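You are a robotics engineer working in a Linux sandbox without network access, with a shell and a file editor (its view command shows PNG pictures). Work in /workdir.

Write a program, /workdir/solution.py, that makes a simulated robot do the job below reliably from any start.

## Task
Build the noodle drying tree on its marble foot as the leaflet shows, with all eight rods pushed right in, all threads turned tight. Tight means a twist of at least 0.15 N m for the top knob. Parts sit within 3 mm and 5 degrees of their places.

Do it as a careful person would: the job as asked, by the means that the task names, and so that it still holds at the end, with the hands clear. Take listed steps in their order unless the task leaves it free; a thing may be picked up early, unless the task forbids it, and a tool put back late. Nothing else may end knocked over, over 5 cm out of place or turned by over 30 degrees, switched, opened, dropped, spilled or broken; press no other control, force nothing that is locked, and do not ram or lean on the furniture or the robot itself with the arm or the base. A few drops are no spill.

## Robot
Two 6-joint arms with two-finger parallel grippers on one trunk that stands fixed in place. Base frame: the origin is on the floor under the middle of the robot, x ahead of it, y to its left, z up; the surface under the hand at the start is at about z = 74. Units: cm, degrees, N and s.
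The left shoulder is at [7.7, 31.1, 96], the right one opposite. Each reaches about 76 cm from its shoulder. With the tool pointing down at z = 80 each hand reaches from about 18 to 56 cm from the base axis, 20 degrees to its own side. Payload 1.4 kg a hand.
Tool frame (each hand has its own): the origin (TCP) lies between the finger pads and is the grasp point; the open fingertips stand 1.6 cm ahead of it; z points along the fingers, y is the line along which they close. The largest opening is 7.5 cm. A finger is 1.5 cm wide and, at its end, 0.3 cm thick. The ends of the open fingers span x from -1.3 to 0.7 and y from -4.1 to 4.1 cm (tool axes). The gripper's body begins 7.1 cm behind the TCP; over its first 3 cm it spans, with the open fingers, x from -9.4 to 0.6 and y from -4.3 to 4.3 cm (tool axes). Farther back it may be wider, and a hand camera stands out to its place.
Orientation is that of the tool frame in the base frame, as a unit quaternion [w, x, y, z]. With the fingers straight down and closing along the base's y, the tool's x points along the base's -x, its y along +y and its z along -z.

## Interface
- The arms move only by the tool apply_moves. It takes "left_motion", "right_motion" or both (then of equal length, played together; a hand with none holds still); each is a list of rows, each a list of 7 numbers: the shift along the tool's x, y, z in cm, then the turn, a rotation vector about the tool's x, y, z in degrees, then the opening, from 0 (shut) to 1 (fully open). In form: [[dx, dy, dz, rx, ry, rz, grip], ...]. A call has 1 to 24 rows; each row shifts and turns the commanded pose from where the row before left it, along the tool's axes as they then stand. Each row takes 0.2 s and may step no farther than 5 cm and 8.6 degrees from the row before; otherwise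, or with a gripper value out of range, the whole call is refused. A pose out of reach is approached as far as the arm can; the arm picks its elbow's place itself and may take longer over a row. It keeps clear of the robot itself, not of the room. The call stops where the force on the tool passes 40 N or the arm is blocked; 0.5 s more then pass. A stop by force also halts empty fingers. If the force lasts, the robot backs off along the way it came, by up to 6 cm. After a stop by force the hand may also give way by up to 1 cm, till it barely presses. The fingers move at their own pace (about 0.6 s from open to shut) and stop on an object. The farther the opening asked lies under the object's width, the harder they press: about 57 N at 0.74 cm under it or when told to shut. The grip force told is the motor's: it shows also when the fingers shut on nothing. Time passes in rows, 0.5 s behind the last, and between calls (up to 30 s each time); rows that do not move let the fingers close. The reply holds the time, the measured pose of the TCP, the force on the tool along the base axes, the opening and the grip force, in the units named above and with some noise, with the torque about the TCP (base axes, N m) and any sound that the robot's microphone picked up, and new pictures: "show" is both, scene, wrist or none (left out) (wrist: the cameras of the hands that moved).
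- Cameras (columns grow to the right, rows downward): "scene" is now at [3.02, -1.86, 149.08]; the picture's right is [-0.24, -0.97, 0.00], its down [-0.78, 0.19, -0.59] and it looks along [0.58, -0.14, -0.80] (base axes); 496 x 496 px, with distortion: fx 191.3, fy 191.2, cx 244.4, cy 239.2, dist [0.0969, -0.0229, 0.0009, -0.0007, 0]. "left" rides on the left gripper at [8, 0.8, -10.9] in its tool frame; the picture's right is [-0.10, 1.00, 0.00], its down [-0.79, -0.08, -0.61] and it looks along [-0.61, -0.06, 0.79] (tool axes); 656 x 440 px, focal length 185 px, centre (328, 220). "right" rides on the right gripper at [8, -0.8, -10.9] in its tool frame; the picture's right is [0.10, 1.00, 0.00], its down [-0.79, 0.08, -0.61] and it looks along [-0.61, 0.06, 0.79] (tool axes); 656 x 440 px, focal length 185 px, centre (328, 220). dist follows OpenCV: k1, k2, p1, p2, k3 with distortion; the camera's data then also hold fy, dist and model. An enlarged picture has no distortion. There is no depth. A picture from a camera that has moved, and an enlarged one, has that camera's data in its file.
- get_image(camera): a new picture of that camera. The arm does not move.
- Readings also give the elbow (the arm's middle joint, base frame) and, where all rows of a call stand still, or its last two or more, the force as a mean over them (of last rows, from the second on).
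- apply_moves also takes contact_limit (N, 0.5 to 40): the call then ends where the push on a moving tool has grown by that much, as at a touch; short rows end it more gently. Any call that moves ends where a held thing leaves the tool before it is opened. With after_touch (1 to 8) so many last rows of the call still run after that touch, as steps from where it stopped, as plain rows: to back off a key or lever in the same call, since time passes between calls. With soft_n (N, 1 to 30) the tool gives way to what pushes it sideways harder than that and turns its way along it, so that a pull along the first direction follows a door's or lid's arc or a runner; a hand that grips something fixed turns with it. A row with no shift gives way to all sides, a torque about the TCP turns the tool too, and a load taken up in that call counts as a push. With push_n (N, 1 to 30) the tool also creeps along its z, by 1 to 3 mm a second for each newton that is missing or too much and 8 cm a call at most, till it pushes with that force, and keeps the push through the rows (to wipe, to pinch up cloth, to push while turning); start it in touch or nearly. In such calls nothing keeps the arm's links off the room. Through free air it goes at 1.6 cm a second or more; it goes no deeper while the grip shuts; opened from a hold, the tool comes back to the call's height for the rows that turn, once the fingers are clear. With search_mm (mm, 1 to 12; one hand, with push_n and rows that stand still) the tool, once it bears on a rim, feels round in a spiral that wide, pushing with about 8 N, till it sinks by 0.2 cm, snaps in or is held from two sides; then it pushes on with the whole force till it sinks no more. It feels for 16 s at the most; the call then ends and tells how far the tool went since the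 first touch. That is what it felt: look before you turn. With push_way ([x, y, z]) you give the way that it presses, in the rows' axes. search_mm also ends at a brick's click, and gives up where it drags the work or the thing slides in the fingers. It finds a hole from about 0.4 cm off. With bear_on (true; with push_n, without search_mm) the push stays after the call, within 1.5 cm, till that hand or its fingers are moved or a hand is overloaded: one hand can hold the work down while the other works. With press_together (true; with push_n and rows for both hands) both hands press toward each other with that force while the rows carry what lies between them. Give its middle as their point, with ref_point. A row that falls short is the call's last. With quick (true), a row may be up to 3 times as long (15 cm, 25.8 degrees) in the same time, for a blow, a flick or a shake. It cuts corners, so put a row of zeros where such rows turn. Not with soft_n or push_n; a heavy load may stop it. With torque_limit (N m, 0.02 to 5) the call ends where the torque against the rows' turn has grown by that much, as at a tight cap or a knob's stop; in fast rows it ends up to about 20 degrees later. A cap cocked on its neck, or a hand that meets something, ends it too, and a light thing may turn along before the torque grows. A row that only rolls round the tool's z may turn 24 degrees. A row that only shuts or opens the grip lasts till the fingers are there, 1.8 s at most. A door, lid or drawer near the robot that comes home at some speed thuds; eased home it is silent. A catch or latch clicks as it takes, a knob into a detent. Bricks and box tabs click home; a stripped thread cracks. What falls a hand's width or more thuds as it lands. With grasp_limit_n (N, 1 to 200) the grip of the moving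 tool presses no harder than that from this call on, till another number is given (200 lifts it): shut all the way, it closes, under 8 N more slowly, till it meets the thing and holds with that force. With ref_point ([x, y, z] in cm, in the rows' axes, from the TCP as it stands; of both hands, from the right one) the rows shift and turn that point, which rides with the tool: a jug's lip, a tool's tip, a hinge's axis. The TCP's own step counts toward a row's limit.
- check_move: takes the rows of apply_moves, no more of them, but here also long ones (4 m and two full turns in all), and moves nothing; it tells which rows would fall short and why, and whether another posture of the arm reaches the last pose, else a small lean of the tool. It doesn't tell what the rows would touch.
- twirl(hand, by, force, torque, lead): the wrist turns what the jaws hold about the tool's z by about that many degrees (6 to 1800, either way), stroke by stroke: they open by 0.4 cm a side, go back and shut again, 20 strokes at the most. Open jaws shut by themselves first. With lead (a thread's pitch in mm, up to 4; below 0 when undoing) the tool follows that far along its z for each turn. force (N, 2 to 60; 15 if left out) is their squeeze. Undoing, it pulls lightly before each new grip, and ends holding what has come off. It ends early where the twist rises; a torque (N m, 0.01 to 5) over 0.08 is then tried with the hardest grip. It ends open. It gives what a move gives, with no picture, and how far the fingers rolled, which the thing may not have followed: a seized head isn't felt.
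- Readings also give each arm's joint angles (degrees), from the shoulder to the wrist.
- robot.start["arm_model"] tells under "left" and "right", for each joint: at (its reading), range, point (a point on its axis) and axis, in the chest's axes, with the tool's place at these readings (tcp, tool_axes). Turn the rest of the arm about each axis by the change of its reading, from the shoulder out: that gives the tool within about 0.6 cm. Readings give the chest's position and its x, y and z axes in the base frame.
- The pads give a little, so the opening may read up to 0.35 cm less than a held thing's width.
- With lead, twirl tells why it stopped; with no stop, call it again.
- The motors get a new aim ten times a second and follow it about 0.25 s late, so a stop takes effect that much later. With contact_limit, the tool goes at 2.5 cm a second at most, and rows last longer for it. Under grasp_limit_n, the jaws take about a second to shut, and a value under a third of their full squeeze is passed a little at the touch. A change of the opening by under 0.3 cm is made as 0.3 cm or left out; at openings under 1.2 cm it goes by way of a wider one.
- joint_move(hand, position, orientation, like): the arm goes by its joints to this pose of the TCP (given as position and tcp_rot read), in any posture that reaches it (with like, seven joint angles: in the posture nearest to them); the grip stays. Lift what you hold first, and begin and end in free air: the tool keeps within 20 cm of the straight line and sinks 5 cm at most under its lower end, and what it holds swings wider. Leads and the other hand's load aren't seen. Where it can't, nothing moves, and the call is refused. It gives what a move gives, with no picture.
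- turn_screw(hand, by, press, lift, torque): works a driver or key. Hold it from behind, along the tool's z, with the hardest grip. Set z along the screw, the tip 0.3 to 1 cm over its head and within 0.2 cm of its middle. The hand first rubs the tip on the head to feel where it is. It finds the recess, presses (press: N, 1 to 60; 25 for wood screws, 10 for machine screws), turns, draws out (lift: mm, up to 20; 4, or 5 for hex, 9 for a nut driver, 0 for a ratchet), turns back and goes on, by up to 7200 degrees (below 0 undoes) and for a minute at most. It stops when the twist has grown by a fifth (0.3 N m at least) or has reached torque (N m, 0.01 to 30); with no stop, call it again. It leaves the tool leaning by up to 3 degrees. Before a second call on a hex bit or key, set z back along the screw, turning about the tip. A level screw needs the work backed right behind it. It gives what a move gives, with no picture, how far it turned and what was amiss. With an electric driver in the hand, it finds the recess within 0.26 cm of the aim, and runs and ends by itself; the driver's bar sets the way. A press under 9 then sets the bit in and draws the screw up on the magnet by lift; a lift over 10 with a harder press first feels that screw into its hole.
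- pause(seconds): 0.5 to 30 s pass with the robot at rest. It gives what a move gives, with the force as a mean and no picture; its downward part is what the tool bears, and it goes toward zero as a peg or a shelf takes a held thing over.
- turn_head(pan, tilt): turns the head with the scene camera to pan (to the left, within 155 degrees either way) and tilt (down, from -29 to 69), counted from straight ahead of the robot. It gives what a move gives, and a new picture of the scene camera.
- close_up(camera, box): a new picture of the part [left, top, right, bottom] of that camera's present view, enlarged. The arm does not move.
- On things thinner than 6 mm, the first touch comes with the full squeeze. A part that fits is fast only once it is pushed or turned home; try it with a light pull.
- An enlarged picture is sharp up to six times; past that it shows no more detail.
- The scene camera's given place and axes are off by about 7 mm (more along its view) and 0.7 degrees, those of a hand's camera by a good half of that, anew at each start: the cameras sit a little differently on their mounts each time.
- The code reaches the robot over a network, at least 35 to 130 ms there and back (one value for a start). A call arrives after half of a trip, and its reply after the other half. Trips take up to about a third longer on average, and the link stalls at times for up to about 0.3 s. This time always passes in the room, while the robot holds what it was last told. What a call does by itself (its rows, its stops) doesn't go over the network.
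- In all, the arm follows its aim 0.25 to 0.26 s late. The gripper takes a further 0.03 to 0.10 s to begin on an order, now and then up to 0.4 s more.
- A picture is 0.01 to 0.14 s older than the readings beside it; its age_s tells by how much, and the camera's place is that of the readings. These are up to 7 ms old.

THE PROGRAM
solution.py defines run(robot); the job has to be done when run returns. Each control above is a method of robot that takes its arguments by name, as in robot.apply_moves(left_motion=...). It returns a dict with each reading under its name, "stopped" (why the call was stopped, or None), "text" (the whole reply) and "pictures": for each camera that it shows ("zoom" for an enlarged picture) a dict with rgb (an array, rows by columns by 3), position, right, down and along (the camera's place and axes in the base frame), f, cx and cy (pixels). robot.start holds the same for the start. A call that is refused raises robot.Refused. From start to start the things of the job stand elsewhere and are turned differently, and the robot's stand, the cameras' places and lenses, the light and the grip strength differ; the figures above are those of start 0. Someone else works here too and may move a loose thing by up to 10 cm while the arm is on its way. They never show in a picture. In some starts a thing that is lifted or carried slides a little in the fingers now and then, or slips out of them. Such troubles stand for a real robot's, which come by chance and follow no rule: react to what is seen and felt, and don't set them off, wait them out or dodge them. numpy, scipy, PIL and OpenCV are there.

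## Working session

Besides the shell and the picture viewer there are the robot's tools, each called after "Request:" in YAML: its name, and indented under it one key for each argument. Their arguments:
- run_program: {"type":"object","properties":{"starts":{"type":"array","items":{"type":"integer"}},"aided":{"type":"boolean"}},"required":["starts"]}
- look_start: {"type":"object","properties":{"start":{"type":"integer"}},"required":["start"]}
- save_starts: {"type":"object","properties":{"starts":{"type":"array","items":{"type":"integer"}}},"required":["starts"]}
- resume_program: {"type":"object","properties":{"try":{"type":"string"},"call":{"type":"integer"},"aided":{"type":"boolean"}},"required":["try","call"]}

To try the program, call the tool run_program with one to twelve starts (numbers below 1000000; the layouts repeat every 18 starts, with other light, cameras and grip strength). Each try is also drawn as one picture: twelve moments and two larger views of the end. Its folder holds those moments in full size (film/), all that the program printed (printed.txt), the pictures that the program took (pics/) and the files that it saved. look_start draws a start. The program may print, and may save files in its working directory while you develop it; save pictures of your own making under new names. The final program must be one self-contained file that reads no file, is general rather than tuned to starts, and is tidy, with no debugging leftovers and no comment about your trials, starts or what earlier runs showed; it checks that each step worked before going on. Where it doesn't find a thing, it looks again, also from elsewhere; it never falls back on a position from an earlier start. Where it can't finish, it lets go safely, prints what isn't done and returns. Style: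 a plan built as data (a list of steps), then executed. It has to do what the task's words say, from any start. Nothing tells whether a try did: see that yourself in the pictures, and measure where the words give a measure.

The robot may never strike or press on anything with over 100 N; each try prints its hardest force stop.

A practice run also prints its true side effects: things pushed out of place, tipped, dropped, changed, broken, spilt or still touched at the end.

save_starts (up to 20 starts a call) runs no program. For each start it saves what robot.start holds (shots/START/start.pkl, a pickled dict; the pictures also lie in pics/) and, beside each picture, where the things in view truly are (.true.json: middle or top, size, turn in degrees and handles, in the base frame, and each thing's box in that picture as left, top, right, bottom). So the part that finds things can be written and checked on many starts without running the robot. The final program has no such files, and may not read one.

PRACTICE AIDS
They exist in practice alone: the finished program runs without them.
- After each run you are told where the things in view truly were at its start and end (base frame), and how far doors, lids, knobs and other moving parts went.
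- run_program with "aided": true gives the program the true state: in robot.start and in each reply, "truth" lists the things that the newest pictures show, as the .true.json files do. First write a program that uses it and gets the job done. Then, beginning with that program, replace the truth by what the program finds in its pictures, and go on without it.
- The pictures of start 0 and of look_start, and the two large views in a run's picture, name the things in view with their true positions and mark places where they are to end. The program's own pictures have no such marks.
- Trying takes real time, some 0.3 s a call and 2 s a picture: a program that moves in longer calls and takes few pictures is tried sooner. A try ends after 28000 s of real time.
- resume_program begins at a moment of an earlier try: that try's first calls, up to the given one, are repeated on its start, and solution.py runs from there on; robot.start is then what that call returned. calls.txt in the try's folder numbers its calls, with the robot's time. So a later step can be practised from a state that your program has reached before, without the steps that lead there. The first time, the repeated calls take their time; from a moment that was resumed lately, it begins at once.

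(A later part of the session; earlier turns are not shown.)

View /workdir/runs/027_start78/film.png

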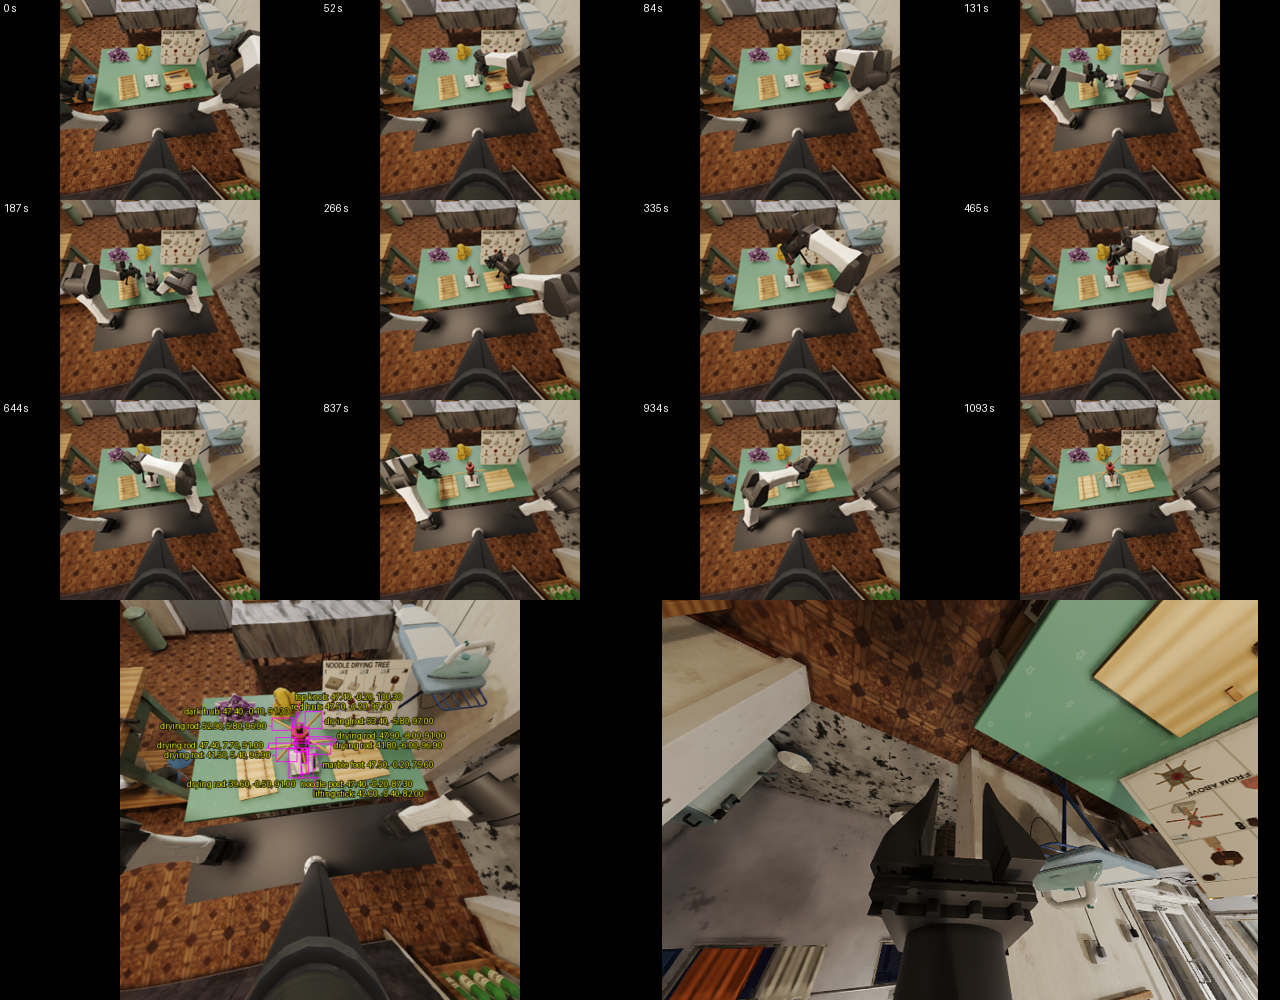

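```bash
cd /workdir; ls runs/027_start78/film; grep -v "^  fit\|^ search" runs/027_start78/dbg.txt | sed -n '/checkpoint rod/,$p' | head -90 | cut -c1-220
```

```text
00_0s.png
01_52s.png
02_84s.png
03_131s.png
04_187s.png
05_266s.png
06_335s.png
07_465s.png
08_644s.png
09_837s.png
10_934s.png
11_1093s.png
== checkpoint rod [0] call 341
TAKE c341 cpu81 rod 4 left cost 1.45 [-1.21  0.    7.18] skew 0 lean 105
c351 t688 cpu82 taken left p [42.66 26.27 82.51] F [-0.6  0.2 -1.1] gap 0.88 [-0.05  0.   -0.04  0.06 -0.01 -0.  ]
c360 t701 cpu84 lined left p [58.12  0.92 91.3 ] F [ 1.9 -1.2  0. ] gap 0.88 [-0.04  0.24  2.63  0.12 -0.42  0.05] doubt [0.03 0.04 0.01 0.36 0.19 0.3 ]
c362 t705 cpu84  push 0.5 n9 left p [55.91  0.74 91.55] F [ 0.3  0.8 -1.1] gap 0.88 [-0.08 -0.05  0.4  -0.1   0.49 -0.08]
c363 t707 cpu84  push 1.0 n4 left p [55.24  0.67 91.6 ] F [ 1.7 -0.7 -1.5] gap 0.88 [-0.05 -0.12 -0.28 -0.28  0.59 -0.37]
c364 t708 cpu84  push 1.0 n4 left p [54.91  0.74 91.73] F [ 2.3  0.7 -0.5] gap 0.88 [-0.07 -0.15 -0.59  0.36 -0.08 -0.21]
c365 t710 cpu84  push 1.0 n4 left p [54.8   0.79 91.77] F [ 3.2 -0.7  0.6] gap 0.88 [-0.1  -0.18 -0.7   0.22 -0.31  0.04]
c366 t711 cpu84  push 2.5 n4 left p [54.68  0.74 91.78] F [ 4.4 -0.1  0.4] gap 0.85 [-0.06 -0.18 -0.82  0.49 -0.27 -0.1 ]
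c371 t714 cpu84 CHECK rod 4 left p [54.43  3.87 92.93] F [ 1.8 -0.2  0.3] gap 2.58 [-0.01 -0.08 -0.04 -1.78  2.27 -0.1 ] doubt [0.05 0.04 0.02]
== checkpoint rod [3] call 371
TAKE c371 cpu87 rod 5 left cost 1.24 [-1.25  0.    7.5 ] skew 0 lean 90
c382 t735 cpu87 taken left p [46.44 25.75 82.56] F [ 2.  -0.9  0. ] gap 0.85 [-0.02 -0.    0.13  0.05 -0.07 -0.01]
c392 t755 cpu91 lined left p [ 46.68 -11.16  91.53] F [ 0.2 -0.7 -1.2] gap 0.85 [-0.06 -0.15  2.7  -0.31 -0.21 -0.03] doubt [0.02 0.02 0.02 0.23 0.35 0.23]
c394 t759 cpu91  push 0.5 n9 left p [46.68 -8.96 91.65] F [ 1.6 -3.5 -0.6] gap 0.85 [-0.08  0.05  0.48  0.35  0.4  -0.09]
c395 t760 cpu91  push 1.0 n4 left p [46.74 -8.25 91.6 ] F [ 0.9 -1.4 -0.1] gap 0.85 [-0.04  0.04 -0.23  0.4   0.87  0.01]
c396 t762 cpu91  push 1.0 n4 left p [46.7  -7.86 91.79] F [-0.4 -3.2  0.1] gap 0.85 [-0.01  0.11 -0.6  -0.42  0.09  0.22]
c397 t763 cpu91  push 1.0 n4 left p [46.64 -7.79 91.79] F [-0.4 -1.3 -1.2] gap 0.85 [ 0.    0.1  -0.67 -0.41 -0.42  0.29]
c398 t765 cpu91  push 2.5 n4 left p [46.68 -7.69 91.81] F [ 0.2 -4.1  0.2] gap 0.85 [ 0.01  0.11 -0.77 -0.55 -0.21  0.17]
c403 t768 cpu92 CHECK rod 5 left p [43.6  -8.56 92.83] F [ 1.  -0.6 -0.6] gap 2.55 [ 0.06  0.06  0.11  1.8   0.9  -0.01] doubt [0.03 0.04 0.03]
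== checkpoint rod [1] call 403
TAKE c403 cpu94 rod 2 left cost 0.86 [-1.21  0.    7.82] skew 0 lean 75
c413 t789 cpu95 taken left p [36.4  23.67 82.48] F [-0.6  1.1 -1.1] gap 0.88 [ 0.01 -0.   -0.05 -0.06 -0.12 -0.03]
c423 t807 cpu98 lined left p [46.23 11.1  91.55] F [ 0.4 -0.2 -0.4] gap 0.88 [0.07 0.13 2.75 0.16 0.09 0.25] doubt [0.05 0.01 0.02 0.22 0.35 0.39]
c427 t812 cpu98  push 0.5 n9 left p [46.15  8.84 91.65] F [0.2 0.5 2.1] gap 0.88 [-0.15  0.02  0.49 -0.22  0.21 -0.01]
c428 t814 cpu98  push 1.0 n4 left p [46.11  8.2  91.65] F [-1.5  0.7  0.9] gap 0.88 [-0.28  0.03 -0.15 -0.29  0.75  0.16]
c429 t815 cpu98  push 1.0 n4 left p [46.34  7.73 91.75] F [1.  1.4 0.2] gap 0.88 [-0.04 -0.12 -0.62 -0.16  0.26 -0.22]
c430 t817 cpu98  push 1.0 n4 left p [46.43  7.6  91.78] F [-1.2  3.2  0.3] gap 0.88 [ 0.1  -0.16 -0.75 -0.07 -0.27 -0.4 ]
c431 t818 cpu98  push 2.5 n4 left p [46.48  7.46 91.83] F [-1.4  3.7  1.8] gap 0.88 [ 0.13 -0.22 -0.9   0.01 -0.3  -0.66]
c436 t821 cpu99 CHECK rod 2 left p [43.04  8.63 92.68] F [-0.3 -0.1 -0.7] gap 2.58 [ 0.   -0.06  0.12 -2.03  0.42 -0.  ] doubt [0.05 0.1  0.03]
== checkpoint rod [2] call 436
TAKE c436 cpu101 rod 7 left cost 1.82 [-1.21  0.    9.82] skew 0 lean 75
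c445 t842 cpu102 taken left p [52.59 30.37 82.04] F [-0.1 -0.4 -0.4] gap 0.88 [-0.05 -0.   -0.04  0.11  0.12  0.02]
c457 t864 cpu106 lined left p [34.28  0.22 91.76] F [ 0.6  0.1 -0.5] gap 0.88 [ 0.02  0.07  2.68  0.25 -0.14  0.13] doubt [0.02 0.02 0.01 0.36 0.19 0.24]
c462 t870 cpu106  push 0.5 n9 left p [36.49  0.39 91.79] F [-0.6  0.7 -1.2] gap 0.88 [-0.12  0.    0.47 -0.27  0.19  0.1 ]
c463 t872 cpu106  push 1.0 n4 left p [37.22  0.43 91.71] F [-1.   0.1  1. ] gap 0.88 [-0.18 -0.07 -0.27 -0.25  0.6   0.1 ]
c464 t873 cpu106  push 1.0 n4 left p [37.67  0.41 91.82] F [-1.4  0.4  0.8] gap 0.88 [-0.11  0.09 -0.71 -0.11  0.2   0.34]
c465 t875 cpu106  push 1.0 n4 left p [37.87  0.32 91.88] F [-1.8  0.1  1.7] gap 0.88 [ 0.12  0.14 -0.9  -0.32 -0.64  0.47]
c466 t876 cpu106  push 2.5 n4 left p [37.97  0.34 91.92] F [-5.   0.6  2.1] gap 0.88 [ 0.11  0.19 -0.99 -0.21 -0.71  0.63]
c471 t879 cpu106 CHECK rod 7 left p [36.19  3.44 92.78] F [ 0.5 -0.4 -0.5] gap 2.58 [-0.03  0.07  0.15  2.14  0.64 -0.01] doubt [0.03 0.03 0.03]
>> Done: push four rods into the dark hub.
== checkpoint rod [3] call 471
TAKE c471 cpu108 rod 6 left cost 3.41 [-0.96  0.    4.2 ] skew 0 lean 130
c479 t896 cpu109 taken left p [49.02 31.29 81.97] F [ 0.2  0.2 -0.9] gap 0.85 [-0.11  0.    0.14 -0.22 -0.    0.19]
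c487 t911 cpu113 lined left p [52.89 -5.63 97.77] F [ 1.2 -1.6  0.1] gap 0.85 [ 0.15  0.17  2.35 -0.2   0.21  0.  ] doubt [0.02 0.04 0.02 0.29 0.26 0.24]
c491 t917 cpu113  push 0.5 n9 left p [51.12 -4.25 97.75] F [ 1.9 -2.4 -0.3] gap 0.85 [0.05 0.06 0.11 0.03 0.19 0.03]
c492 t919 cpu113  push 1.0 n4 left p [50.72 -3.8  97.78] F [ 1.4 -1.3  0.1] gap 0.85 [ 0.09  0.12 -0.5   0.08  0.32  0.26]
c493 t920 cpu113  push 1.0 n4 left p [50.36 -3.49 97.9 ] F [ 1.  -1.4 -0.2] gap 0.85 [ 0.03  0.18 -0.97 -0.39  0.15  0.03]
c494 t922 cpu113  push 1.0 n4 left p [50.13 -3.38 98.02] F [ 2.9 -4.4 -0.7] gap 0.85 [-0.05  0.21 -1.21 -0.86 -0.32 -0.2 ]
c495 t923 cpu113  push 2.5 n4 left p [50.   -3.22 98.01] F [ 3.6 -2.9  1. ] gap 0.85 [-0.    0.18 -1.41 -1.25 -0.43 -0.3 ]
c500 t926 cpu114 CHECK rod 6 left p [47.46 -4.24 99.16] F [-0.1  1.3 -0.3] gap 2.55 [-0.01  0.03  0.06  1.89  1.35  0.01] doubt [0.04 0.05 0.03]
== checkpoint rod [0] call 500
TAKE c500 cpu115 rod 3 left cost 0.74 [-1.21  0.    7.82] skew 0 lean 75
c509 t950 cpu118 taken left p [39.48 26.9  82.49] F [-0.7  0.1 -0.3] gap 0.88 [ 0.02  0.   -0.03  0.13 -0.15  0.05]
c519 t967 cpu121 lined left p [54.84  8.72 97.72] F [1.4 0.1 0.2] gap 0.88 [ 0.03  0.11  2.43  0.17 -0.18  0.16] doubt [0.02 0.02 0.01 0.26 0.28 0.22]
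c522 t972 cpu121  push 0.5 n9 left p [53.27  6.88 97.77] F [ 1.4 -0.3  0.4] gap 0.88 [-0.02 -0.04 -0.01 -0.21  0.7   0.16]
c523 t974 cpu121  push 1.0 n4 left p [52.66  6.28 97.92] F [1.1 0.1 0.1] gap 0.88 [-0.17 -0.1  -0.87  0.16  0.96 -0.04]
c524 t975 cpu121  push 1.0 n4 left p [52.5   5.9  98.04] F [ 1.9  1.2 -0.4] gap 0.88 [-0.01 -0.23 -1.24  0.57  0.26 -0.49]
c525 t976 cpu121  push 2.5 n4 left p [52.28  5.71 98.11] F [1.7 2.6 0.4] gap 0.88 [-0.07 -0.24 -1.53  0.94  0.2  -1.13]
c530 t980 cpu122 CHECK rod 3 left p [51.52  8.95 99.81] F [ 2.7 -0.1 -0.2] gap 2.58 [ 0.06 -0.07  0.15 -2.02  2.   -0.01] doubt [0.05 0.06 0.02]
== checkpoint rod [2] call 530
TAKE c530 cpu124 rod 1 left cost 0.72 [-1.21  0.    7.82] skew 0 lean 75
c540 t1002 cpu125 taken left p [32.72 26.07 82.55] F [ 0.  -0.8 -0.9] gap 0.88 [-0.05 -0.    0.    0.26 -0.22  0.07]
c551 t1021 cpu128 lined left p [39.39 -7.92 97.91] F [ 0.1 -1.6  0.3] gap 0.88 [-0.02 -0.02  2.45 -0.22  0.32 -0.14] doubt [0.02 0.02 0.02 0.28 0.28 0.18]
c553 t1025 cpu128  push 0.5 n9 left p [40.97 -6.08 97.88] F [ 0.9 -1.  -0.5] gap 0.88 [-0.11 -0.01  0.02  0.22  0.62  0.14]
c554 t1026 cpu128  push 1.0 n4 left p [41.49 -5.43 98.03] F [ 1.4 -3.  -0.8] gap 0.88 [-0.23  0.08 -0.81  0.15  0.61  0.27]
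c555 t1028 cpu128  push 1.0 n4 left p [41.88 -5.28 98.1 ] F [-0.5 -0.2  0.3] gap 0.88 [ 0.01  0.21 -1.17 -0.09 -0.27  0.65]
c556 t1029 cpu128  push 2.5 n4 left p [42.05 -5.13 98.15] F [-2.7 -1.9  0.6] gap 0.88 [ 0.    0.24 -1.4  -0.34 -0.23  0.87]
c561 t1032 cpu129 CHECK rod 1 left p [38.92 -4.7  99.95] F [ 1.  -0.2  0.6] gap 2.58 [-0.    0.03  0.1   2.4   0.76  0.21] doubt [0.03 0.03 0.03]
== checkpoint rod [1] call 561
TAKE c561 cpu131 rod 8 left cost 2.32 [1.08 0.   8.12] skew 0 lean -60
c573 t1056 cpu133 taken left p [56.11 29.69 81.64] F [ 1.7  0.5 -0.3] gap 0.85 [ 0.05 -0.   -0.02  0.1   0.04 -0.05]
c582 t1069 cpu136 lined left p [38.84  7.07 98.05] F [-0.3  0.2 -0.1] gap 0.85 [ 0.   -0.1   2.39 -0.23  0.22 -0.07] doubt [0.02 0.02 0.02 0.29 0.28 0.25]
c584 t1073 cpu136  push 0.5 n9 left p [40.47  5.6  98.06] F [-0.5  0.7 -0.4] gap 0.85 [ 0.09 -0.03  0.19 -0.03 -0.38  0.19]
c585 t1075 cpu136  push 1.0 n4 left p [40.86  5.25 98.05] F [-0.6  0.3 -0.1] gap 0.85 [ 0.14  0.   -0.34  0.2  -0.71  0.31]
c586 t1076 cpu136  push 1.0 n4 left p [41.22  4.82 98.1 ] F [-1.7  2.  -1.4] gap 0.85 [ 0.2   0.04 -0.89  0.52 -0.58  0.39]
c587 t1078 cpu136  push 1.0 n4 left p [41.53  4.72 98.17] F [-2.   0.4 -1. ] gap 0.85 [ 0.11  0.11 -1.19 -0.04 -0.25 -0.15]
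c588 t1079 cpu136  push 2.5 n4 left p [41.7   4.51 98.25] F [-3.1  2.3  1.1] gap 0.85 [ 0.14  0.11 -1.44 -0.4   0.17 -0.26]
c593 t1082 cpu137 CHECK rod 8 left p [ 38.16   5.17 100.21] F [-0.1  0.  -0.8] gap 2.55 [-0.04  0.07  0.13  2.59 -1.96 -0.  ] doubt [0.04 0.04 0.03]
>> Done: push four rods into the red hub.
```

```bash
cd /workdir; cat src/i_watch.py src/i_xfind.py src/c_wfind.py
```

```text
# ---------------------------------------------------------------- looking with a free hand

def rest_pose(hand):
    bearing = 65 * SIDE[hand]
    return aimed(arm_base(hand) + level(bearing) * 29 + 2 * Z, bearing, 15)


def rest(arm):
    if norm(offset(rest_pose(arm.hand), arm.tool)[:3]) > 3:
        arm.travel(rest_pose(arm.hand))


def vantages(arm, point, distances):
    """Tool poses from which the hand's camera has the point in view, clear of the fingers."""
    camera, bearing = mount(arm.hand)[:3, 3], heading(point - arm_base(arm.hand))
    for distance, pitch, swing, aside in itertools.product(
            distances, range(0, 91, 15), range(-75, 76, 15), (0, -28, 28)):
        ahead = camera + distance * rot(X * aside) @ rot(Y * -14) @ Z
        yield aimed(point, bearing + swing, pitch) @ pose(-ahead)


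def watch(cell, arm, points, dislike, skip=(), distances=(24, 31), stay=0.3):
    """Bring a free hand to where its camera sees the points; dislike prices a line of sight."""
    middle, screens = points.mean(axis=0), cell.screens(None, [*skip, arm.hand])
    body, room, choices = arm.body(), cell.room(arm), []
    for k, T in enumerate([arm.tool, *vantages(arm, middle, distances)]):
        if arm.spare(T) > 3:
            eye = View(cell.lenses[arm.camera], T @ cell.belief.values[arm.camera])
            if eye.inside(eye.project(points), 25).all():
                sight = middle - eye.camera[:3, 3]
                cost = dislike(unit(sight)) + norm(sight) / 25 + 2.5 * np.exp(-(arm.spare(T) - 2) / 7)
                choices.append((cost - stay * (k == 0), k, T, eye.camera[:3, 3]))
    best = (np.inf, None, None)
    for cost, k, T, eye in sorted(choices, key=lambda c: c[:2]):
        if cost < best[0] and body.clearance(joints_for(arm.hand, T), room) > (2.5 if k else 1.5):
            hidden = np.zeros(len(points), bool)
            for shape, place, grow in screens + [(gripper_shape(round(arm.gap, 1)), T, 0.1)]:
                hidden |= shape.hides(place, points, eye, grow + 0.3)
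            best = min(best, (cost + 3 * hidden.mean(), k, T), key=lambda c: c[0])
    if best[1]:
        arm.travel(best[2])
    return best[1] is not None


def across(axis, other):
    """Prices a line of sight that is to run across another and a little against an axis."""
    return lambda sight: 2 * (sight @ unit(other)) ** 2 + 2 * (sight @ axis + 0.25) ** 2


def along(direction):
    return lambda sight: 3 * (1 - sight @ unit(direction))
# ---------------------------------------------------------------- finding things on the table

PARTS = ('stick', 'red hub', 'dark hub', 'knob', 'post', 'spacer')
RODS = tuple(f'rod {k + 1}' for k in range(len(RACK)))
REACHED = np.array([(14, -76), (80, 58)])
BLIND_SPOT = np.array([20, -30, TABLE])    # the plate hides the table's near edge from the head
LEAST_MARK = {'rod': 0.45, 'post board': 0.45, 'post': 0.5}


def scene_from_above(cell):
    """All of the table that the arms reach, from the scene camera's enlarged pictures."""
    for arm in cell.arms.values():
        rest(arm)
    points = grid(np.arange(14, 72, 2.0), np.arange(-76, 60, 2.0), [TABLE + 1])
    pixels, size = cell.pixels('scene camera', points)
    pixels, side = pixels[within(pixels, 0, size, 0)], size[0] // SHARP_ZOOM + 1
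    tiles = np.unique((pixels - pixels.min(axis=0)) // (side - 9), axis=0)
    lows = np.clip(pixels.min(axis=0) + tiles * (side - 9) - 4, 0, size - side).astype(int)
    return view_from_above([cell.zoom('scene camera', low, low + side) for low in lows], *REACHED)


def take_in(cell, view, name, T):
    """Enter a thing that shows at T in a picture."""
    kind, standing = kind_of(name), name in STANDING
    if standing:
        height = TABLE - shape_of(name).corners()[:, 2].min()
        level_pose = frame((*T[:2, 3], height), Z, T[:3, 0])
        cell.enter(name, level_pose, doubt((5, 5, 0.05), (0.1, 0.1, 20)))
    else:
        drop = cell.room().drop(apply(T, part_points(kind)))
        drop, height = (drop, 0.15) if abs(drop) < 0.8 else (0, 0.6)
        cell.enter(name, shift(z=-drop) @ T, lying_doubt(kind, T, 5, height, tilt_doubt(kind, T), 20))
    if not cell.measure(view, name, (T, lying_doubt(kind, T, 0.1, 0.4, tilt_doubt(kind, T) / 2, 1)), 0.2):
        cell.enter(name, T, lying_doubt(kind, T, 0.7, 0.5, tilt_doubt(kind, T), 4))


def spot(cell, plan, name, allowed=None, sharp=None):
    """Search a view from above for a thing, and enter it if it is there."""
    kind, guesses = kind_of(name), [cell.belief[name]] if sharp and cell.knows(name) else []
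    cell.forget(name)
    for view in filter(None, (plan, sharp)):
        cell.prepare(view, name)
    for other in set(cell.things) - plan.crossed:
        cross_out(plan, other, cell.belief[other])
        plan.crossed.add(other)
    if allowed is None:
        places = plan.at_level(np.indices(plan.size)[:, ::8, ::8].T, TABLE)
        allowed = cv2.resize(np.uint8(cell.table.distance(places) < -2.5), plan.size) > 0
    mark, T = search(plan, kind, allowed, cell.room(), sharp, guesses)
    cell.note_search(plan, sharp, name, mark, T)
    if mark < LEAST_MARK.get(kind, 0.55):
        return False
    take_in(cell, sharp or plan, name, T @ turn(Z, 180) if kind == 'post board' and T[0, 1] < 0 else T)
    cell.unsure.add(name)
    return True


def note_clutter(cell, plan, top):
    """Big things on the table that are no part of the job are kept clear of as well."""
    rest_of = top & ~plan.tint('green') & ~plan.blanked
    for name in cell.things:
        rest_of &= ~footprint(plan, name, cell.belief[name], 2 * int(SCALE))
    rest_of = cv2.morphologyEx(np.uint8(rest_of), cv2.MORPH_OPEN, np.ones((int(9 * SCALE),) * 2))
    rest_of = cv2.dilate(rest_of, np.ones((int(5 * SCALE),) * 2)) > 0
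    stride = int(2 * SCALE)
    places = plan.at_level(np.argwhere(rest_of[::stride, ::stride])[:, ::-1] * stride, TABLE)
    cell.furniture = np.vstack([TRUNK, places + 2 * Z, places + 5 * Z])
    plan.blank(rest_of)


def survey(cell):
    """Find the table, the foot, the boards, the leaflet and the parts with the scene camera."""
    plan = scene_from_above(cell)
    top = table_top(plan)
    if top.mean() < 0.2:
        raise Trouble('the table was not found')
    rim = plan.at_level(cv2.convexHull(np.argwhere(top[::4, ::4])[:, ::-1].astype(np.int32))[:, 0] * 4, TABLE)
    behind_plate = PLATE.hides(np.eye(4), rim * (1, 0, 1) - X / 2, plan.camera[:3, 3], 0.2)
    rim = np.vstack([rim, rim[behind_plate] - 6 * X])
    cell.table = Convex(np.vstack([rim - 50 * Z, rim + 50 * Z]))
    for name in STANDING:
        spot(cell, plan, name, top)
    note_clutter(cell, plan, top)
    for name, slot in zip(RODS, RACK if cell.knows('rod board') else ()):
        cell.prepare(plan, name)
        _, mark, T = sighting(plan, 'rod', cell.belief['rod board'] @ slot)
        if mark > 0.33:
            take_in(cell, plan, name, frame(T[:3, 3], T[:3, 2], Z))
    for name in PARTS:
        spot(cell, plan, name)


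def scan(cell, name, middle, radius):
    """Search the table around a place with a hand's camera."""
    points = middle + grid((-radius, radius), (-radius, radius), [0])
    for arm in sorted(cell.arms.values(), key=lambda a: norm(arm_base(a.hand) - middle)):
        if not arm.held:
            rest(cell.other(arm))
            if watch(cell, arm, np.vstack([points, [middle] * 4]), along(-Z), skip=[name], stay=0):
                view = cell.snap(arm.camera, points)
                cell.measure_others(view, name)
                plan = view_from_above([view], middle[:2] - radius - 4, middle[:2] + radius + 4)
                return spot(cell, plan, name, sharp=view)
    return False


def inspect(cell, name):
    """Look closely at how a thing lies; tell whether it is there."""
    shape = shape_of(name)
    radius = np.linalg.norm(shape.corners() - shape.middle, axis=1).max()
    if scan(cell, name, apply(cell.belief[name], shape.middle), 0.8 * radius + 3):
        cell.unsure.discard(name)
        return True
    cell.forget(name)
    return False


def find(cell, name):
    """Make sure of where a thing is; if need be, look for it all over the table with the hands."""
    last = apply(cell.belief[name], shape_of(name).middle) if name in cell.belief.values else BLIND_SPOT
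    if cell.knows(name) and (name not in cell.unsure or inspect(cell, name)):
        return
    if spot(cell, scene_from_above(cell), name) and inspect(cell, name):
        return
    if scan(cell, name, np.r_[last[:2], TABLE + 1], 13) and inspect(cell, name):
        return
    places = grid((20, 37, 54), np.arange(-56, 57, 16), [TABLE + 1])
    for place in sorted(places, key=lambda p: norm(p - last) + 15 * (p[0] > 20)):
        if cell.table.distance(place) < 0 and scan(cell, name, place, 11) and inspect(cell, name):
            return
    raise Missing(f'the {name} was not found')


def calibrate(cell, arm):
    """Learn the errors of an arm and its camera by looking at the foot from three sides."""
    rest(cell.other(arm))
    cell.calibrate_hand(arm)
    bearing, seen = heading(cell.belief['foot'][:3, 3] - arm_base(arm.hand)), []
    for swing, dip in ((0, 75), (45, 45), (-45, 45)):
        corners = apply(cell.belief['foot'], shape_of('foot').corners())
        watch(cell, arm, corners, along(rot(Z * (bearing + swing)) @ rot(Y * dip) @ X), skip=['foot'], stay=0)
        seen += cell.look(arm.camera, 'foot')
    if len(seen) < 2:
        raise Lost('foot', 'the foot is not where it was')
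    cell.unsure.discard('foot')
# ---------------------------------------------------------------- finding things in a picture

SCALE = 12.0    # pixels to the cm in a view from above
# For each kind: its colour, and how it may lie as (tilt, spins about its own axis, span of headings).
SLIGHT_SPINS = tuple(range(0, 90, 6))
HUB_LIES = [(0, (0,), 90), (16, SLIGHT_SPINS, 360), (90, (0, 45), 180)]
LOOKS = {'post board': ('wood', [(0, (0,), 180)]), 'rod board': ('wood', [(0, (0,), 180)]),
         'leaflet': ('pale', [(0, (0,), 120)]), 'foot': ('pale', [(0, (0,), 360)]),
         'stick': ('blue', [(90, (0,), 360)]), 'post': ('wood', [(90, (0,), 360)]),
         'dark hub': ('brown', HUB_LIES), 'red hub': ('red', HUB_LIES),
         'spacer': ('wood', [(0, (0,), 90), (25, SLIGHT_SPINS[::2], 360), (90, (0,), 180), (70, (0,), 360)]),
         'knob': ('brown', [(0, (0,), 1), (25, (0,), 360), (78, (0,), 360), (100, (0,), 360), (180, (0,), 1)]),
         'rod': ('wood', [(90, (0,), 180)])}
STANDING = ('foot', 'post board', 'rod board', 'leaflet')


def view_from_above(views, low, high):
    """Pictures from one viewpoint, joined into one that looks straight down on a part of the table."""
    eye = views[0].camera[:3, 3]
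    size = np.round((np.asarray(high) - low) * SCALE).astype(int)[::-1]
    picture = {'rgb': np.zeros((size[1], size[0], 3), np.uint8), 'f': SCALE * (eye[2] - TABLE),
               'cx': (high[1] - eye[1]) * SCALE, 'cy': (high[0] - eye[0]) * SCALE}
    plan = View(picture, frame(eye, -Z, -Y), views[0].name)
    plan.bend, plan.blanked[:] = inv(views[0].camera) @ plan.camera, True
    for view in views:
        lenses = [np.array([[v.f, 0, v.centre[0]], [0, v.f, v.centre[1]], [0, 0, 1]]) for v in (view, plan)]
        warp = lenses[1] @ plan.bend[:3, :3].T @ np.linalg.inv(lenses[0])
        seen = cv2.warpPerspective(np.ones(view.rgb.shape[:2], np.uint8), warp, size, flags=cv2.INTER_NEAREST)
        seen = cv2.erode(seen, np.ones((9, 9))) > 0
        smooth = cv2.GaussianBlur(view.rgb, (0, 0), max(0.1, 0.4 * (view.f / plan.f - 1)))
        plan.rgb[seen], plan.blanked[seen] = cv2.warpPerspective(smooth, warp, size, flags=cv2.INTER_CUBIC)[seen], False
    return plan


def filled(view, polygons, grow=0):
    """A mask of the convex hulls of some groups of pixels."""
    mask = np.zeros(view.rgb.shape[:2], np.uint8)
    for pixels in polygons:
        cv2.fillConvexPoly(mask, cv2.convexHull(np.clip(np.round(pixels), -1e4, 1e4).astype(np.int32)), 1)
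    return cv2.dilate(mask, np.ones((2 * grow + 1,) * 2)) > 0


def table_top(view):
    """The mask of the green table with all that lies on it."""
    green = cv2.morphologyEx(view.tint('green').astype(np.uint8), cv2.MORPH_OPEN, np.ones((25, 25)))
    return filled(view, [np.argwhere(green[::4, ::4])[:, ::-1] * 4] if green.any() else [])


def footprint(view, name, T, grow):
    return filled(view, [view.project(apply(T, solid.points)) for solid in shape_of(name).solids], grow)


def cross_out(view, name, T):
    """Blank what a known thing accounts for; where parts may lie on it, only its rims."""
    if not shape_of(name).slabs:
        view.blank(footprint(view, name, T, 2))
    for top, halves in shape_of(name).slabs:
        rim = apply(T @ top, at_height(square(2) * halves, 0))
        rim = view.project(np.stack([rim, at_height(rim[:, :2], TABLE)], axis=1))
        for sides in ((0, 1), (2, 3)), ((1, 2), (3, 0)):
            strips = [np.vstack([rim[a], rim[b]]) for a, b in sides]
            k = direction_of(strips[0][2:3] - strips[0][:1])[0] + DIRECTIONS // 2
            view.blank(filled(view, strips, 3), (k - 1, k, k + 1))


def candidates(view, kind, lie, colour, allowed, count):
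    """Rough poses at which a thing, lying in one way, best matches edges and colour from above."""
    shape, (tilt, spins, span) = SHAPES[kind], lie
    corners = shape.corners() - shape.middle
    radius = min(np.linalg.norm(corners, axis=1).max(), 20)
    reach = 3 if radius < 6 else 4 if radius < 9 else 6
    step, stride = np.degrees(1.4 * reach / SCALE / radius), 2 * reach // 3
    if len(spins) > 2:
        turns = [rot(level(way) * tilt) @ rot(Z * spin) for way in range(0, span, 45) for spin in spins]
    else:
        ways = np.arange(-span / 2, span / 2, step)
        turns = [rot(Z * way) @ rot(Y * tilt) @ rot(Z * spin) for way in ways for spin in spins]
    edges, tints = view.evidence(reach).reshape(-1), colour.astype(np.float32)
    near = cv2.blur(tints, (int(SCALE * min(radius, 6)),) * 2) > (0.08 if kind in ('stick', 'rod') else 0.3)
    spots = np.argwhere((allowed & near)[::stride, ::stride])[:, ::-1] * stride
    tiles = np.unique(spots // (0.25 * view.f), axis=0, return_inverse=True)[1].ravel()
    flat, found = np.array([1, view.size[0]]), []
    for here, R in itertools.product([spots[tiles == tile] for tile in np.unique(tiles)], turns):
        height, centre = TABLE + 0.7 * (kind not in STANDING) - (corners @ R[2]).min(), here.mean(axis=0)
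        T = pose(view.at_level(centre, height), R) @ pose(-shape.middle)
        fill = np.round(view.project(apply(T, shape.filling)) - centre).astype(int) @ flat
        share = tints.take((here @ flat)[:, None] + fill, mode='clip').mean(axis=1)
        here, share = here[share > 0.45], share[share > 0.45]
        points, tangents = shape.showing(T, view.camera[:3, 3]) if len(here) else ([], [])
        if len(points):
            some = spread(len(points), 70)
            pixels, normals = view.trace(T, points[some], tangents[some])
            rim = np.round(pixels - centre).astype(int) @ flat + direction_of(normals) * tints.size
            scores = edges.take((here @ flat)[:, None] + rim, mode='clip').mean(axis=1) * share ** 0.5
            place = view.at_level(here[scores.argmax()], height)
            found.append((scores.max(), pose(place, R) @ pose(-shape.middle)))
    return [T for _, T in sorted(found, key=lambda f: -f[0])[:count]]


def lowered(view, kind, T, room):
    """A pose moved along the line of sight till the thing rests on what is under it."""
    sight = unit(apply(T, SHAPES[kind].middle) - view.camera[:3, 3])
    shifts = np.arange(-4.5, 4, 0.05)[:, None] * sight / -sight[2]
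    points = apply(T, part_points(kind))
    sunk = room.height(points[spread(len(points), 150)] + shifts[:, None]) < -0.3
    return pose(shifts[max(0, sunk.argmax() - 6)]) @ T


def lying_doubt(kind, T, across, height, tilt, yaw):
    """The doubt about a thing on the table, given for its middle."""
    carry = lever(-T[:3, :3] @ SHAPES[kind].middle)
    return carry @ doubt((across, across, height), (tilt, tilt, yaw)) @ carry.T


def lies_flat(T):
    return np.abs(T[2, :3]).max() > np.cos(np.radians(5))


def tilt_doubt(kind, T):
    return 0.4 if kind in STANDING else 1.5 if lies_flat(T) else 6.0


def mark_for(view, shape, T, colour):
    """How well edges and colour bear a pose out, from 0 to 1, and how much of the thing shows."""
    points, tangents = view.visible(shape, T)
    inner = apply(T, shape.filling)
    inner = view.project(inner[~view.hidden(inner)])
    columns, rows = np.round(inner[view.inside(inner)]).astype(int).T
    if len(points) < 12 or len(rows) < 0.4 * len(shape.filling):
        return 0.0, 0
    pixels, normals = view.trace(T, points, tangents)
    edges = view.evidence(0)[(direction_of(normals), *np.round(pixels).astype(int).T[::-1])]
    length = np.hypot(*(view.project(apply(T, points + shape.spacing * tangents)) - pixels).T)
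    return float(np.average(edges, weights=length) * colour[rows, columns].mean() ** 0.5), length.sum()


def sighting(view, kind, T):
    """Fit a thing near a rough pose; gives a rank among its like, the mark and the pose."""
    belief = np.linalg.inv(lying_doubt(kind, T, 0.4, 0.6, tilt_doubt(kind, T), 4))
    fineness = view.f / norm(T[:3, 3] - view.camera[:3, 3]) / SCALE * (2 if kind in STANDING else 1)
    reaches = [reach for reach in (12, 7, 4, 2.5) if reach < 5.5 * fineness] + [1.5, 1]
    T = refine([view], SHAPES[kind], T, T, belief, reaches).pose
    mark, length = mark_for(view, SHAPES[kind], T, view.tint(LOOKS[kind][0]) & ~view.blanked)
    return (mark - 0.35) * length ** 0.5 * (1 if lies_flat(T) else 0.85), mark, T


def search(view, kind, allowed, room, sharp=None, guesses=()):
    """The likeliest pose of a kind of thing in a view from above, and its mark.

    The poses are judged in the sharp view, if there is one, along with any guesses.
    """
    tint, lies = LOOKS[kind]
    colour, found = view.tint(tint) & ~view.blanked, [(-np.inf, 0.0, None)]
    for T in guesses:
        found.append(sighting(sharp, kind, locate(sharp, SHAPES[kind], T, lying_doubt(kind, T, 0.5, 0.2, 1, 3)).pose))
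    for lie in lies:
        for T in candidates(view, kind, lie, colour, allowed, 8 if len(lies) == 1 else 4):
            found.append(sighting(sharp or view, kind, T if kind in STANDING else lowered(view, kind, T, room)))
    return max(found, key=lambda f: f[0])[1:]
```

```bash
cd /workdir; cat src/e_belief.py src/f_plan.py
```

```text
# ---------------------------------------------------------------- what is known, and how well

LINK_MASSES = [(1, (0, 0, 13), 1.3), (2, (12, 0, 4), 1.0), (3, (4, 0, 2), 0.45),
               (4, (2, 0, 0), 0.4), (5, (8, 0, -1), 0.8)]
# An arm's errors: six joint offsets, the sag of four joints, a shift of the tool that the joints share,
# and a nudge that holds only nearby.
ZEROS, SAG, SHIFT, LASTING, LOCAL = slice(0, 6), slice(6, 10), slice(10, 13), slice(0, 13), slice(13, 19)
ARM_DOUBT = np.r_[0.7, 0.6, 0.7, 3.0, 2.2, 3.0, 0.03, 0.1, 0.15, 0.4, [0.17] * 3, [0.06] * 3, [0.16] * 3]
USUAL_SAG = np.array([0.03, 0.11, 0.35, 0.65])
WORK_SPOT = np.array([34.0, 0, -11])    # from the shoulder; there the errors of place about cancel


def mount(hand):
    """Where a hand's camera is meant to sit in the tool frame."""
    side = SIDE[hand]
    return frame((8, 0.8 * side, -10.9), (-0.6085, -0.0596 * side, 0.791), (-0.0975 * side, 0.995, 0))


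def gravity_torques(hand, q):
    frames = np.array(links(hand, q)[:6])
    axes = np.einsum('kij,kj->ki', frames[:, :3, :3], joint_axes(hand))
    torques = np.zeros(6)
    for link, centre, mass in LINK_MASSES:
        levers = apply(frames[link], centre) - frames[:link + 1, :3, 3]
        torques[:link + 1] += (np.cross(levers, -0.0981 * mass * Z) * axes[:link + 1]).sum(axis=1)
    return torques


def lever(arm):
    """Turns a nudge about one point into the same nudge about a point that far away."""
    matrix = np.eye(6)
    matrix[:3, 3:] = np.radians(np.cross(np.eye(3), arm).T)
    return matrix


def joint_rates(hand, q, point):
    """The nudge of the tool about a point for a degree of each joint."""
    return jacobian(hand, q, point) * np.repeat([np.radians(100), 1], 3)[:, None]


def error_terms(hand, q):
    """Degrees by which each joint is off its reading for a unit of each lasting error."""
    rates = joint_rates(hand, q, links(hand, q)[-1][:3, 3])
    shifts = np.linalg.solve(rates.T @ rates + 1e-5 * np.eye(6), rates[:3].T)
    return np.hstack([np.eye(6), np.diag(gravity_torques(hand, q))[:, 1:5], shifts])


def usual_errors(hand):
    """Mean and covariance of an arm's errors before anything has been seen."""
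    spot_at, mix = arm_base(hand) + WORK_SPOT, np.eye(len(ARM_DOUBT))
    q = joints_for(hand, aimed(spot_at))
    mix[SHIFT, :SAG.stop] = -joint_rates(hand, q, spot_at)[:3] @ error_terms(hand, q)[:, :SAG.stop]
    return mix[:, SAG] @ USUAL_SAG, mix @ np.diag(ARM_DOUBT ** 2) @ mix.T


class Belief:
    """A Kalman filter over the arms' errors and the poses of cameras and things.

    Each pose is kept relative to a parent: the room, the head, a hand or another thing.
    """

    def __init__(self):
        self.values, self.slots, self.parents, self.cov = {}, {}, {}, np.zeros((0, 0))
        self.motors, self.terms, self.head = {}, {}, np.eye(4)
        for hand in SIDE:
            self.put(hand, *usual_errors(hand))
            self.put(hand + ' camera', mount(hand), doubt(0.35, 0.3), hand)
        self.put('scene camera', np.eye(4), doubt((0.5, 0.5, 0.9), 0.5), 'head')

    def __getitem__(self, name):
        """The pose of something in the room."""
        if name is None or name == 'head':
            return self.head if name else np.eye(4)
        if name in SIDE:
            return nudged(links(name, self.joints(name))[-1], self.values[name][LOCAL])
        return self[self.parents[name]] @ self.values[name]

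    def joint_errors(self, hand, motors):
        return error_terms(hand, motors) @ self.values[hand][LASTING]

    def joints(self, hand):
        return self.motors[hand] + self.terms[hand] @ self.values[hand][LASTING]

    def rough_motors(self, hand, T, joints):
        """About what the motors read when the tool is at T; near a straight elbow the shift counts for more."""
        plain = joints_for(hand, pose(-self.values[hand][SHIFT]) @ T)
        bend, plain_bend = joints[2] - STRAIGHT, plain[2] - STRAIGHT
        read_bend = (bend + np.sqrt(max(2 * plain_bend * abs(plain_bend) - bend ** 2, 0))) / 2
        return plain + FOLDING * (read_bend - plain_bend) - self.values[hand][ZEROS] - (0, 0.5, 0.6, 0.3, 0, 0)

    def motors_for(self, hand, T):
        """What the motors read when the tool truly is at T."""
        T = nudged(T, -self.values[hand][LOCAL])
        joints = joints_for(hand, T)
        motors = rough = self.rough_motors(hand, T, joints)
        for _ in range(3):
            motors = np.clip(joints - self.joint_errors(hand, motors), rough - 3, rough + 3)
        return motors

    def moved(self, hand, motors):
        """Take in new motor readings; the farther the arm went, the less its local error holds."""
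        kept = np.exp(-norm(motors - self.motors.get(hand, motors)) / 60)
        self.motors[hand], self.terms[hand] = motors, error_terms(hand, motors)
        local = np.arange(len(self.cov))[self.slots[hand]][LOCAL]
        self.values[hand][LOCAL] *= kept
        self.cov[local] *= kept
        self.cov[:, local] *= kept
        self.cov[local, local] += (1 - kept ** 2) * ARM_DOUBT[LOCAL] ** 2

    def put(self, name, value, cov, parent=None):
        """Enter something anew, unrelated to all else."""
        if name not in self.slots:
            self.slots[name] = slice(len(self.cov), len(self.cov) + len(cov))
            self.cov = np.pad(self.cov, (0, len(cov)))
        slot = self.slots[name]
        self.cov[slot], self.cov[:, slot] = 0, 0
        self.values[name], self.parents[name], self.cov[slot, slot] = value, parent, cov

    def loosen(self, name, cov):
        """Allow for a thing having moved; cov is given in the room's axes."""
        slot, back = self.slots[name], twice(self[self.parents[name]]).T
        self.cov[slot, slot] += back @ cov @ back.T

    def rates(self, name, point):
        """The nudge about a point that something undergoes for a unit of each unknown."""
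        rates = np.zeros((6, len(self.cov)))
        while name in self.slots:
            carry = lever(point - self[name][:3, 3])
            if name in SIDE:
                joints = joint_rates(name, self.joints(name), point)
                rates[:, self.slots[name]] = np.hstack([joints @ self.terms[name], carry])
            else:
                rates[:, self.slots[name]] = carry @ twice(self[self.parents[name]])
            name = self.parents[name]
        return rates

    def between(self, name, other):
        point = self[name][:3, 3]
        return self.rates(name, point) - self.rates(other, point)

    def doubt(self, name, other=None):
        """Covariance of where something is in relation to something else."""
        rates = self.between(name, other)
        return rates @ self.cov @ rates.T + doubt(0.002, 0.01)

    def attach(self, name, parent):
        """From now on a thing goes with a new parent."""
        change = np.eye(len(self.cov))
        change[self.slots[name]] = twice(self[parent]).T @ self.between(name, parent)
        self.cov = change @ self.cov @ change.T
        self.values[name], self.parents[name] = inv(self[parent]) @ self[name], parent

    def relate(self, name, other, T, information, noise=0.0):
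        """Take in that something is at T, supposing that the other is where it is believed to be."""
        rates, miss = self.between(name, other), offset(T, self[name])
        shared = self.cov @ rates.T
        gain = shared @ information @ np.linalg.inv(np.eye(6) + (rates @ shared + noise) @ information)
        step = gain @ miss
        self.cov -= gain @ shared.T
        self.cov = (self.cov + self.cov.T) / 2
        for key, value in self.values.items():
            part = step[self.slots[key]]
            self.values[key] = nudged(value, part) if value.ndim == 2 else value + part
# ---------------------------------------------------------------- room for the arms

ARM_SOLIDS = [(1, block((-4.5, 4.5), (-5.5, 5.5), (0, 31))), (2, block((-4, 28), (-4.5, 4.5), (0.5, 10.5))),
              (3, block((-4, 11), (-4.5, 4.5), (-4, 7.5)))]
CAMERA_SOLIDS = [block((6.6, 10), (-2.2, 2.2), (-14, -10.6)), block((-2, 7), (-1.4, 1.4), (-13, -11.8))]


def surface_points(solids, spacing=1.0):
    """Points along the lines between each solid's corners."""
    points = []
    for solid in solids:
        for a, b in itertools.combinations(solid.points, 2):
            points.append(np.linspace(a, b, 2 + int(norm(b - a) / spacing)))
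    points = np.vstack(points)
    return points[np.unique((points / (0.7 * spacing)).round(), axis=0, return_index=True)[1]]


def grid(xs, ys, zs):
    return np.stack(np.meshgrid(xs, ys, zs), axis=-1).reshape(-1, 3)


# The plate under the arms and the head's mast, with the margin that the arms keep from them.
TRUNK = np.vstack([grid([16.9], np.arange(-44, 44.1, 0.5), [78.7, 82.3, 86.0]),
                   grid(np.arange(-6, 16, 2.0), np.arange(-44, 45, 2.0), [86.0]),
                   grid([-1.5], [-3.0, 0, 3.0], np.arange(88, 150, 2.0))])
LINK_RADIUS = 5.0
WAY_LOW, WAY_HIGH = JOINT_LOW + (4, 4, 43, 4, 14, 4), JOINT_HIGH - (4, 4, 6, 4, 14, 4)


@functools.cache
def part_points(kind):
    if kind == 'leaflet':
        a, b, _, d = SHAPES[kind].solids[0].points[:4]
        return a + grid(np.linspace(0, 1, 22), np.linspace(0, 1, 30), [0])[:, :2] @ [b - a, d - a]
    return surface_points(SHAPES[kind].solids[1 if 'board' in kind else 0:], 1.5 if kind == 'foot' else 0.6)


@dataclass
class Room:
    """What an arm has to keep clear of: points, and slabs given as (pose of the top, half sizes)."""
    points: np.ndarray
    slabs: list

    def height(self, points):
        """For each row of points, how far the nearest is from the table and the slabs."""
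        least = points[..., 2] - TABLE
        for top, halves in self.slabs:
            local = apply(inv(top), points)
            beside = (np.abs(local[..., :2]) - halves).max(axis=-1)
            least = np.minimum(least, np.maximum(local[..., 2], beside))
        return least.min(axis=-1)

    def drop(self, points):
        """How far some points may sink till one rests on the table or well inside a slab."""
        least = points[:, 2].min() - TABLE
        for top, halves in self.slabs:
            local = apply(inv(top), points)
            over = np.all(np.abs(local[:, :2]) + 0.8 * (min(halves) > 3) < halves, axis=1)
            least = local[over, 2].min(initial=least)
        return least


class Body:
    """An arm with its hand at one opening and what it holds, as convex pieces.

    The fingers' distances count so many times as much as those of the rest.
    """

    def __init__(self, hand, gap, load=None, fingers=1.0):
        *tips, palm, wrist = gripper_shape(round(gap, 1)).solids
        if load is not None:
            kind, grip = load
            tips.append(Convex(apply(grip, SHAPES[kind].corners())))
        self.hand = hand
        self.groups = [(6, tips, fingers), (6, [palm, wrist] + CAMERA_SOLIDS, 1.0)]
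        self.groups += [(link, [solid], 1.0) for link, solid in ARM_SOLIDS]
        self.corners = [np.vstack([solid.points for solid in solids]) for _, solids, _ in self.groups]

    def clearances(self, postures, room, enough=4.0):
        frames, least = links(self.hand, np.asarray(postures)), np.full(len(postures), enough)
        for (link, solids, weight), corners in zip(self.groups, self.corners):
            axes, places = frames[link][:, :3, :3], frames[link][:, :3, 3]
            if link == 6:
                world = corners @ axes.transpose(0, 2, 1) + places[:, None]
                least = np.minimum(least, weight * room.height(world))
                for a, b in (frames[0][:, :3, 3] - 10 * Z, frames[0][:, :3, 3]), (frames[1][:, :3, 3], frames[2][:, :3, 3]):
                    least = np.minimum(least, from_segments(world, a, b) - LINK_RADIUS)
            low, high = corners.min(axis=0), corners.max(axis=0)
            middles, radius = axes @ (low + high) / 2 + places, norm(high - low) / 2 + enough
            points = room.points[within(room.points, middles.min(axis=0), middles.max(axis=0), radius)]
            rows, columns = np.nonzero(cdist(middles, points) < radius)
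            local = np.einsum('ki,kij->kj', points[columns] - places[rows], axes[rows])
            for solid in solids:
                near = within(local, solid.low, solid.high, enough / weight)
                np.minimum.at(least, rows[near], weight * solid.distance(local[near]))
        return least

    def clearance(self, q, room):
        return float(self.clearances([q], room)[0])

    def points(self, q):
        frames = links(self.hand, q)
        return np.vstack([apply(frames[link], surface_points(solids, 2.0)) for link, solids, _ in self.groups])


def within(points, low, high, margin):
    return np.all((points > low - margin) & (points < high + margin), axis=1)


def from_segments(points, a, b):
    """For each row of points, how far the nearest is from that row's segment."""
    points, run = points - a[:, None], (b - a)[:, None]
    share = np.clip((points * run).sum(axis=-1, keepdims=True) / (run ** 2).sum(axis=-1, keepdims=True), 0, 1)
    return np.linalg.norm(points - share * run, axis=-1).min(axis=1)


def joint_steps(a, b, degrees):
    travel = np.abs(b - a) @ (1.6, 1.4, 1.2, 0.8, 0.7, 0.5)
    return np.linspace(a, b, 2 + int(travel / degrees))[1:]


def route(body, start, goal, room, errors):
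    """Corners of a free way in joint space, as wide of everything as may be; or None.

    errors are rows of degrees by which the joints may be off their readings on the way.
    """
    ends = np.array([start, goal])
    low = np.maximum(ends.min(axis=0) - (25, 35, 35, 45, 45, 60), WAY_LOW + errors.max(axis=0, initial=0))
    high = np.minimum(ends.max(axis=0) + (25, 15, 25, 35, 45, 60), WAY_HIGH + errors.min(axis=0, initial=0))
    at_ends = body.clearances(ends, room) - 0.15

    def free(margin, a, b):
        postures = joint_steps(a, b, 2.5)
        needed = np.minimum((at_ends + 0.02 * margin * cdist(postures, ends, 'cityblock')).min(axis=1), margin)
        return all((body.clearances(postures[k::4], room, margin) >= needed[k::4]).all()
                   for k in (3, 1, 0, 2) if k < len(postures))

    for margin, tries in ((2.5, 250), (1.6, 500), (0.9, 1500)):
        way = grown_way(body.hand, start, goal, low, np.maximum(low, high), functools.partial(free, margin), tries)
        if way is not None:
            return straightened(way, functools.partial(free, margin))
    return None


def grown_way(hand, start, goal, low, high, free, tries):
    """Grow trees of free steps from both ends till they meet; lifts and retreats are tried first."""
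    if free(start, goal):
        return [start, goal]
    rng = np.random.default_rng(1)
    trees = [[[start]], [[goal]]]
    for k in range(tries):
        own, other = trees[k % 2], trees[1 - k % 2]
        if k < 8 or k % 6 < 2:
            branch = own[rng.integers(len(own))]
            T = links(hand, branch[-1])[-1]
            away = rng.uniform(0, 8) * Z - rng.uniform(0, 6) * T[:3, 2] + rng.normal(0, min(k / 10, 3), 3)
            q = np.clip(joints_for(hand, pose(away) @ T), low, high)
        else:
            target = rng.uniform(low, high)
            branch = min(own, key=lambda way: norm(way[-1] - target))
            q = branch[-1] + (target - branch[-1]) * min(1, rng.uniform(8, 45) / norm(target - branch[-1]))
        if free(branch[-1], q):
            own.append(branch + [q])
            meeting = min(other, key=lambda way: norm(way[-1] - q))
            if free(q, meeting[-1]):
                way = own[-1] + meeting[::-1]
                return way[::-1] if k % 2 else way
    return None


def straightened(way, free):
    for _ in range(3):
        way = [way[0]] + [q for a, b in zip(way, way[1:]) for q in ((a + b) / 2, b)]
        kept, k = [way[0]], 0
        while k < len(way) - 1:
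            k = next(j for j in range(len(way) - 1, k, -1) if j == k + 1 or free(way[k], way[j]))
            kept.append(way[k])
        way = kept
    return way
```

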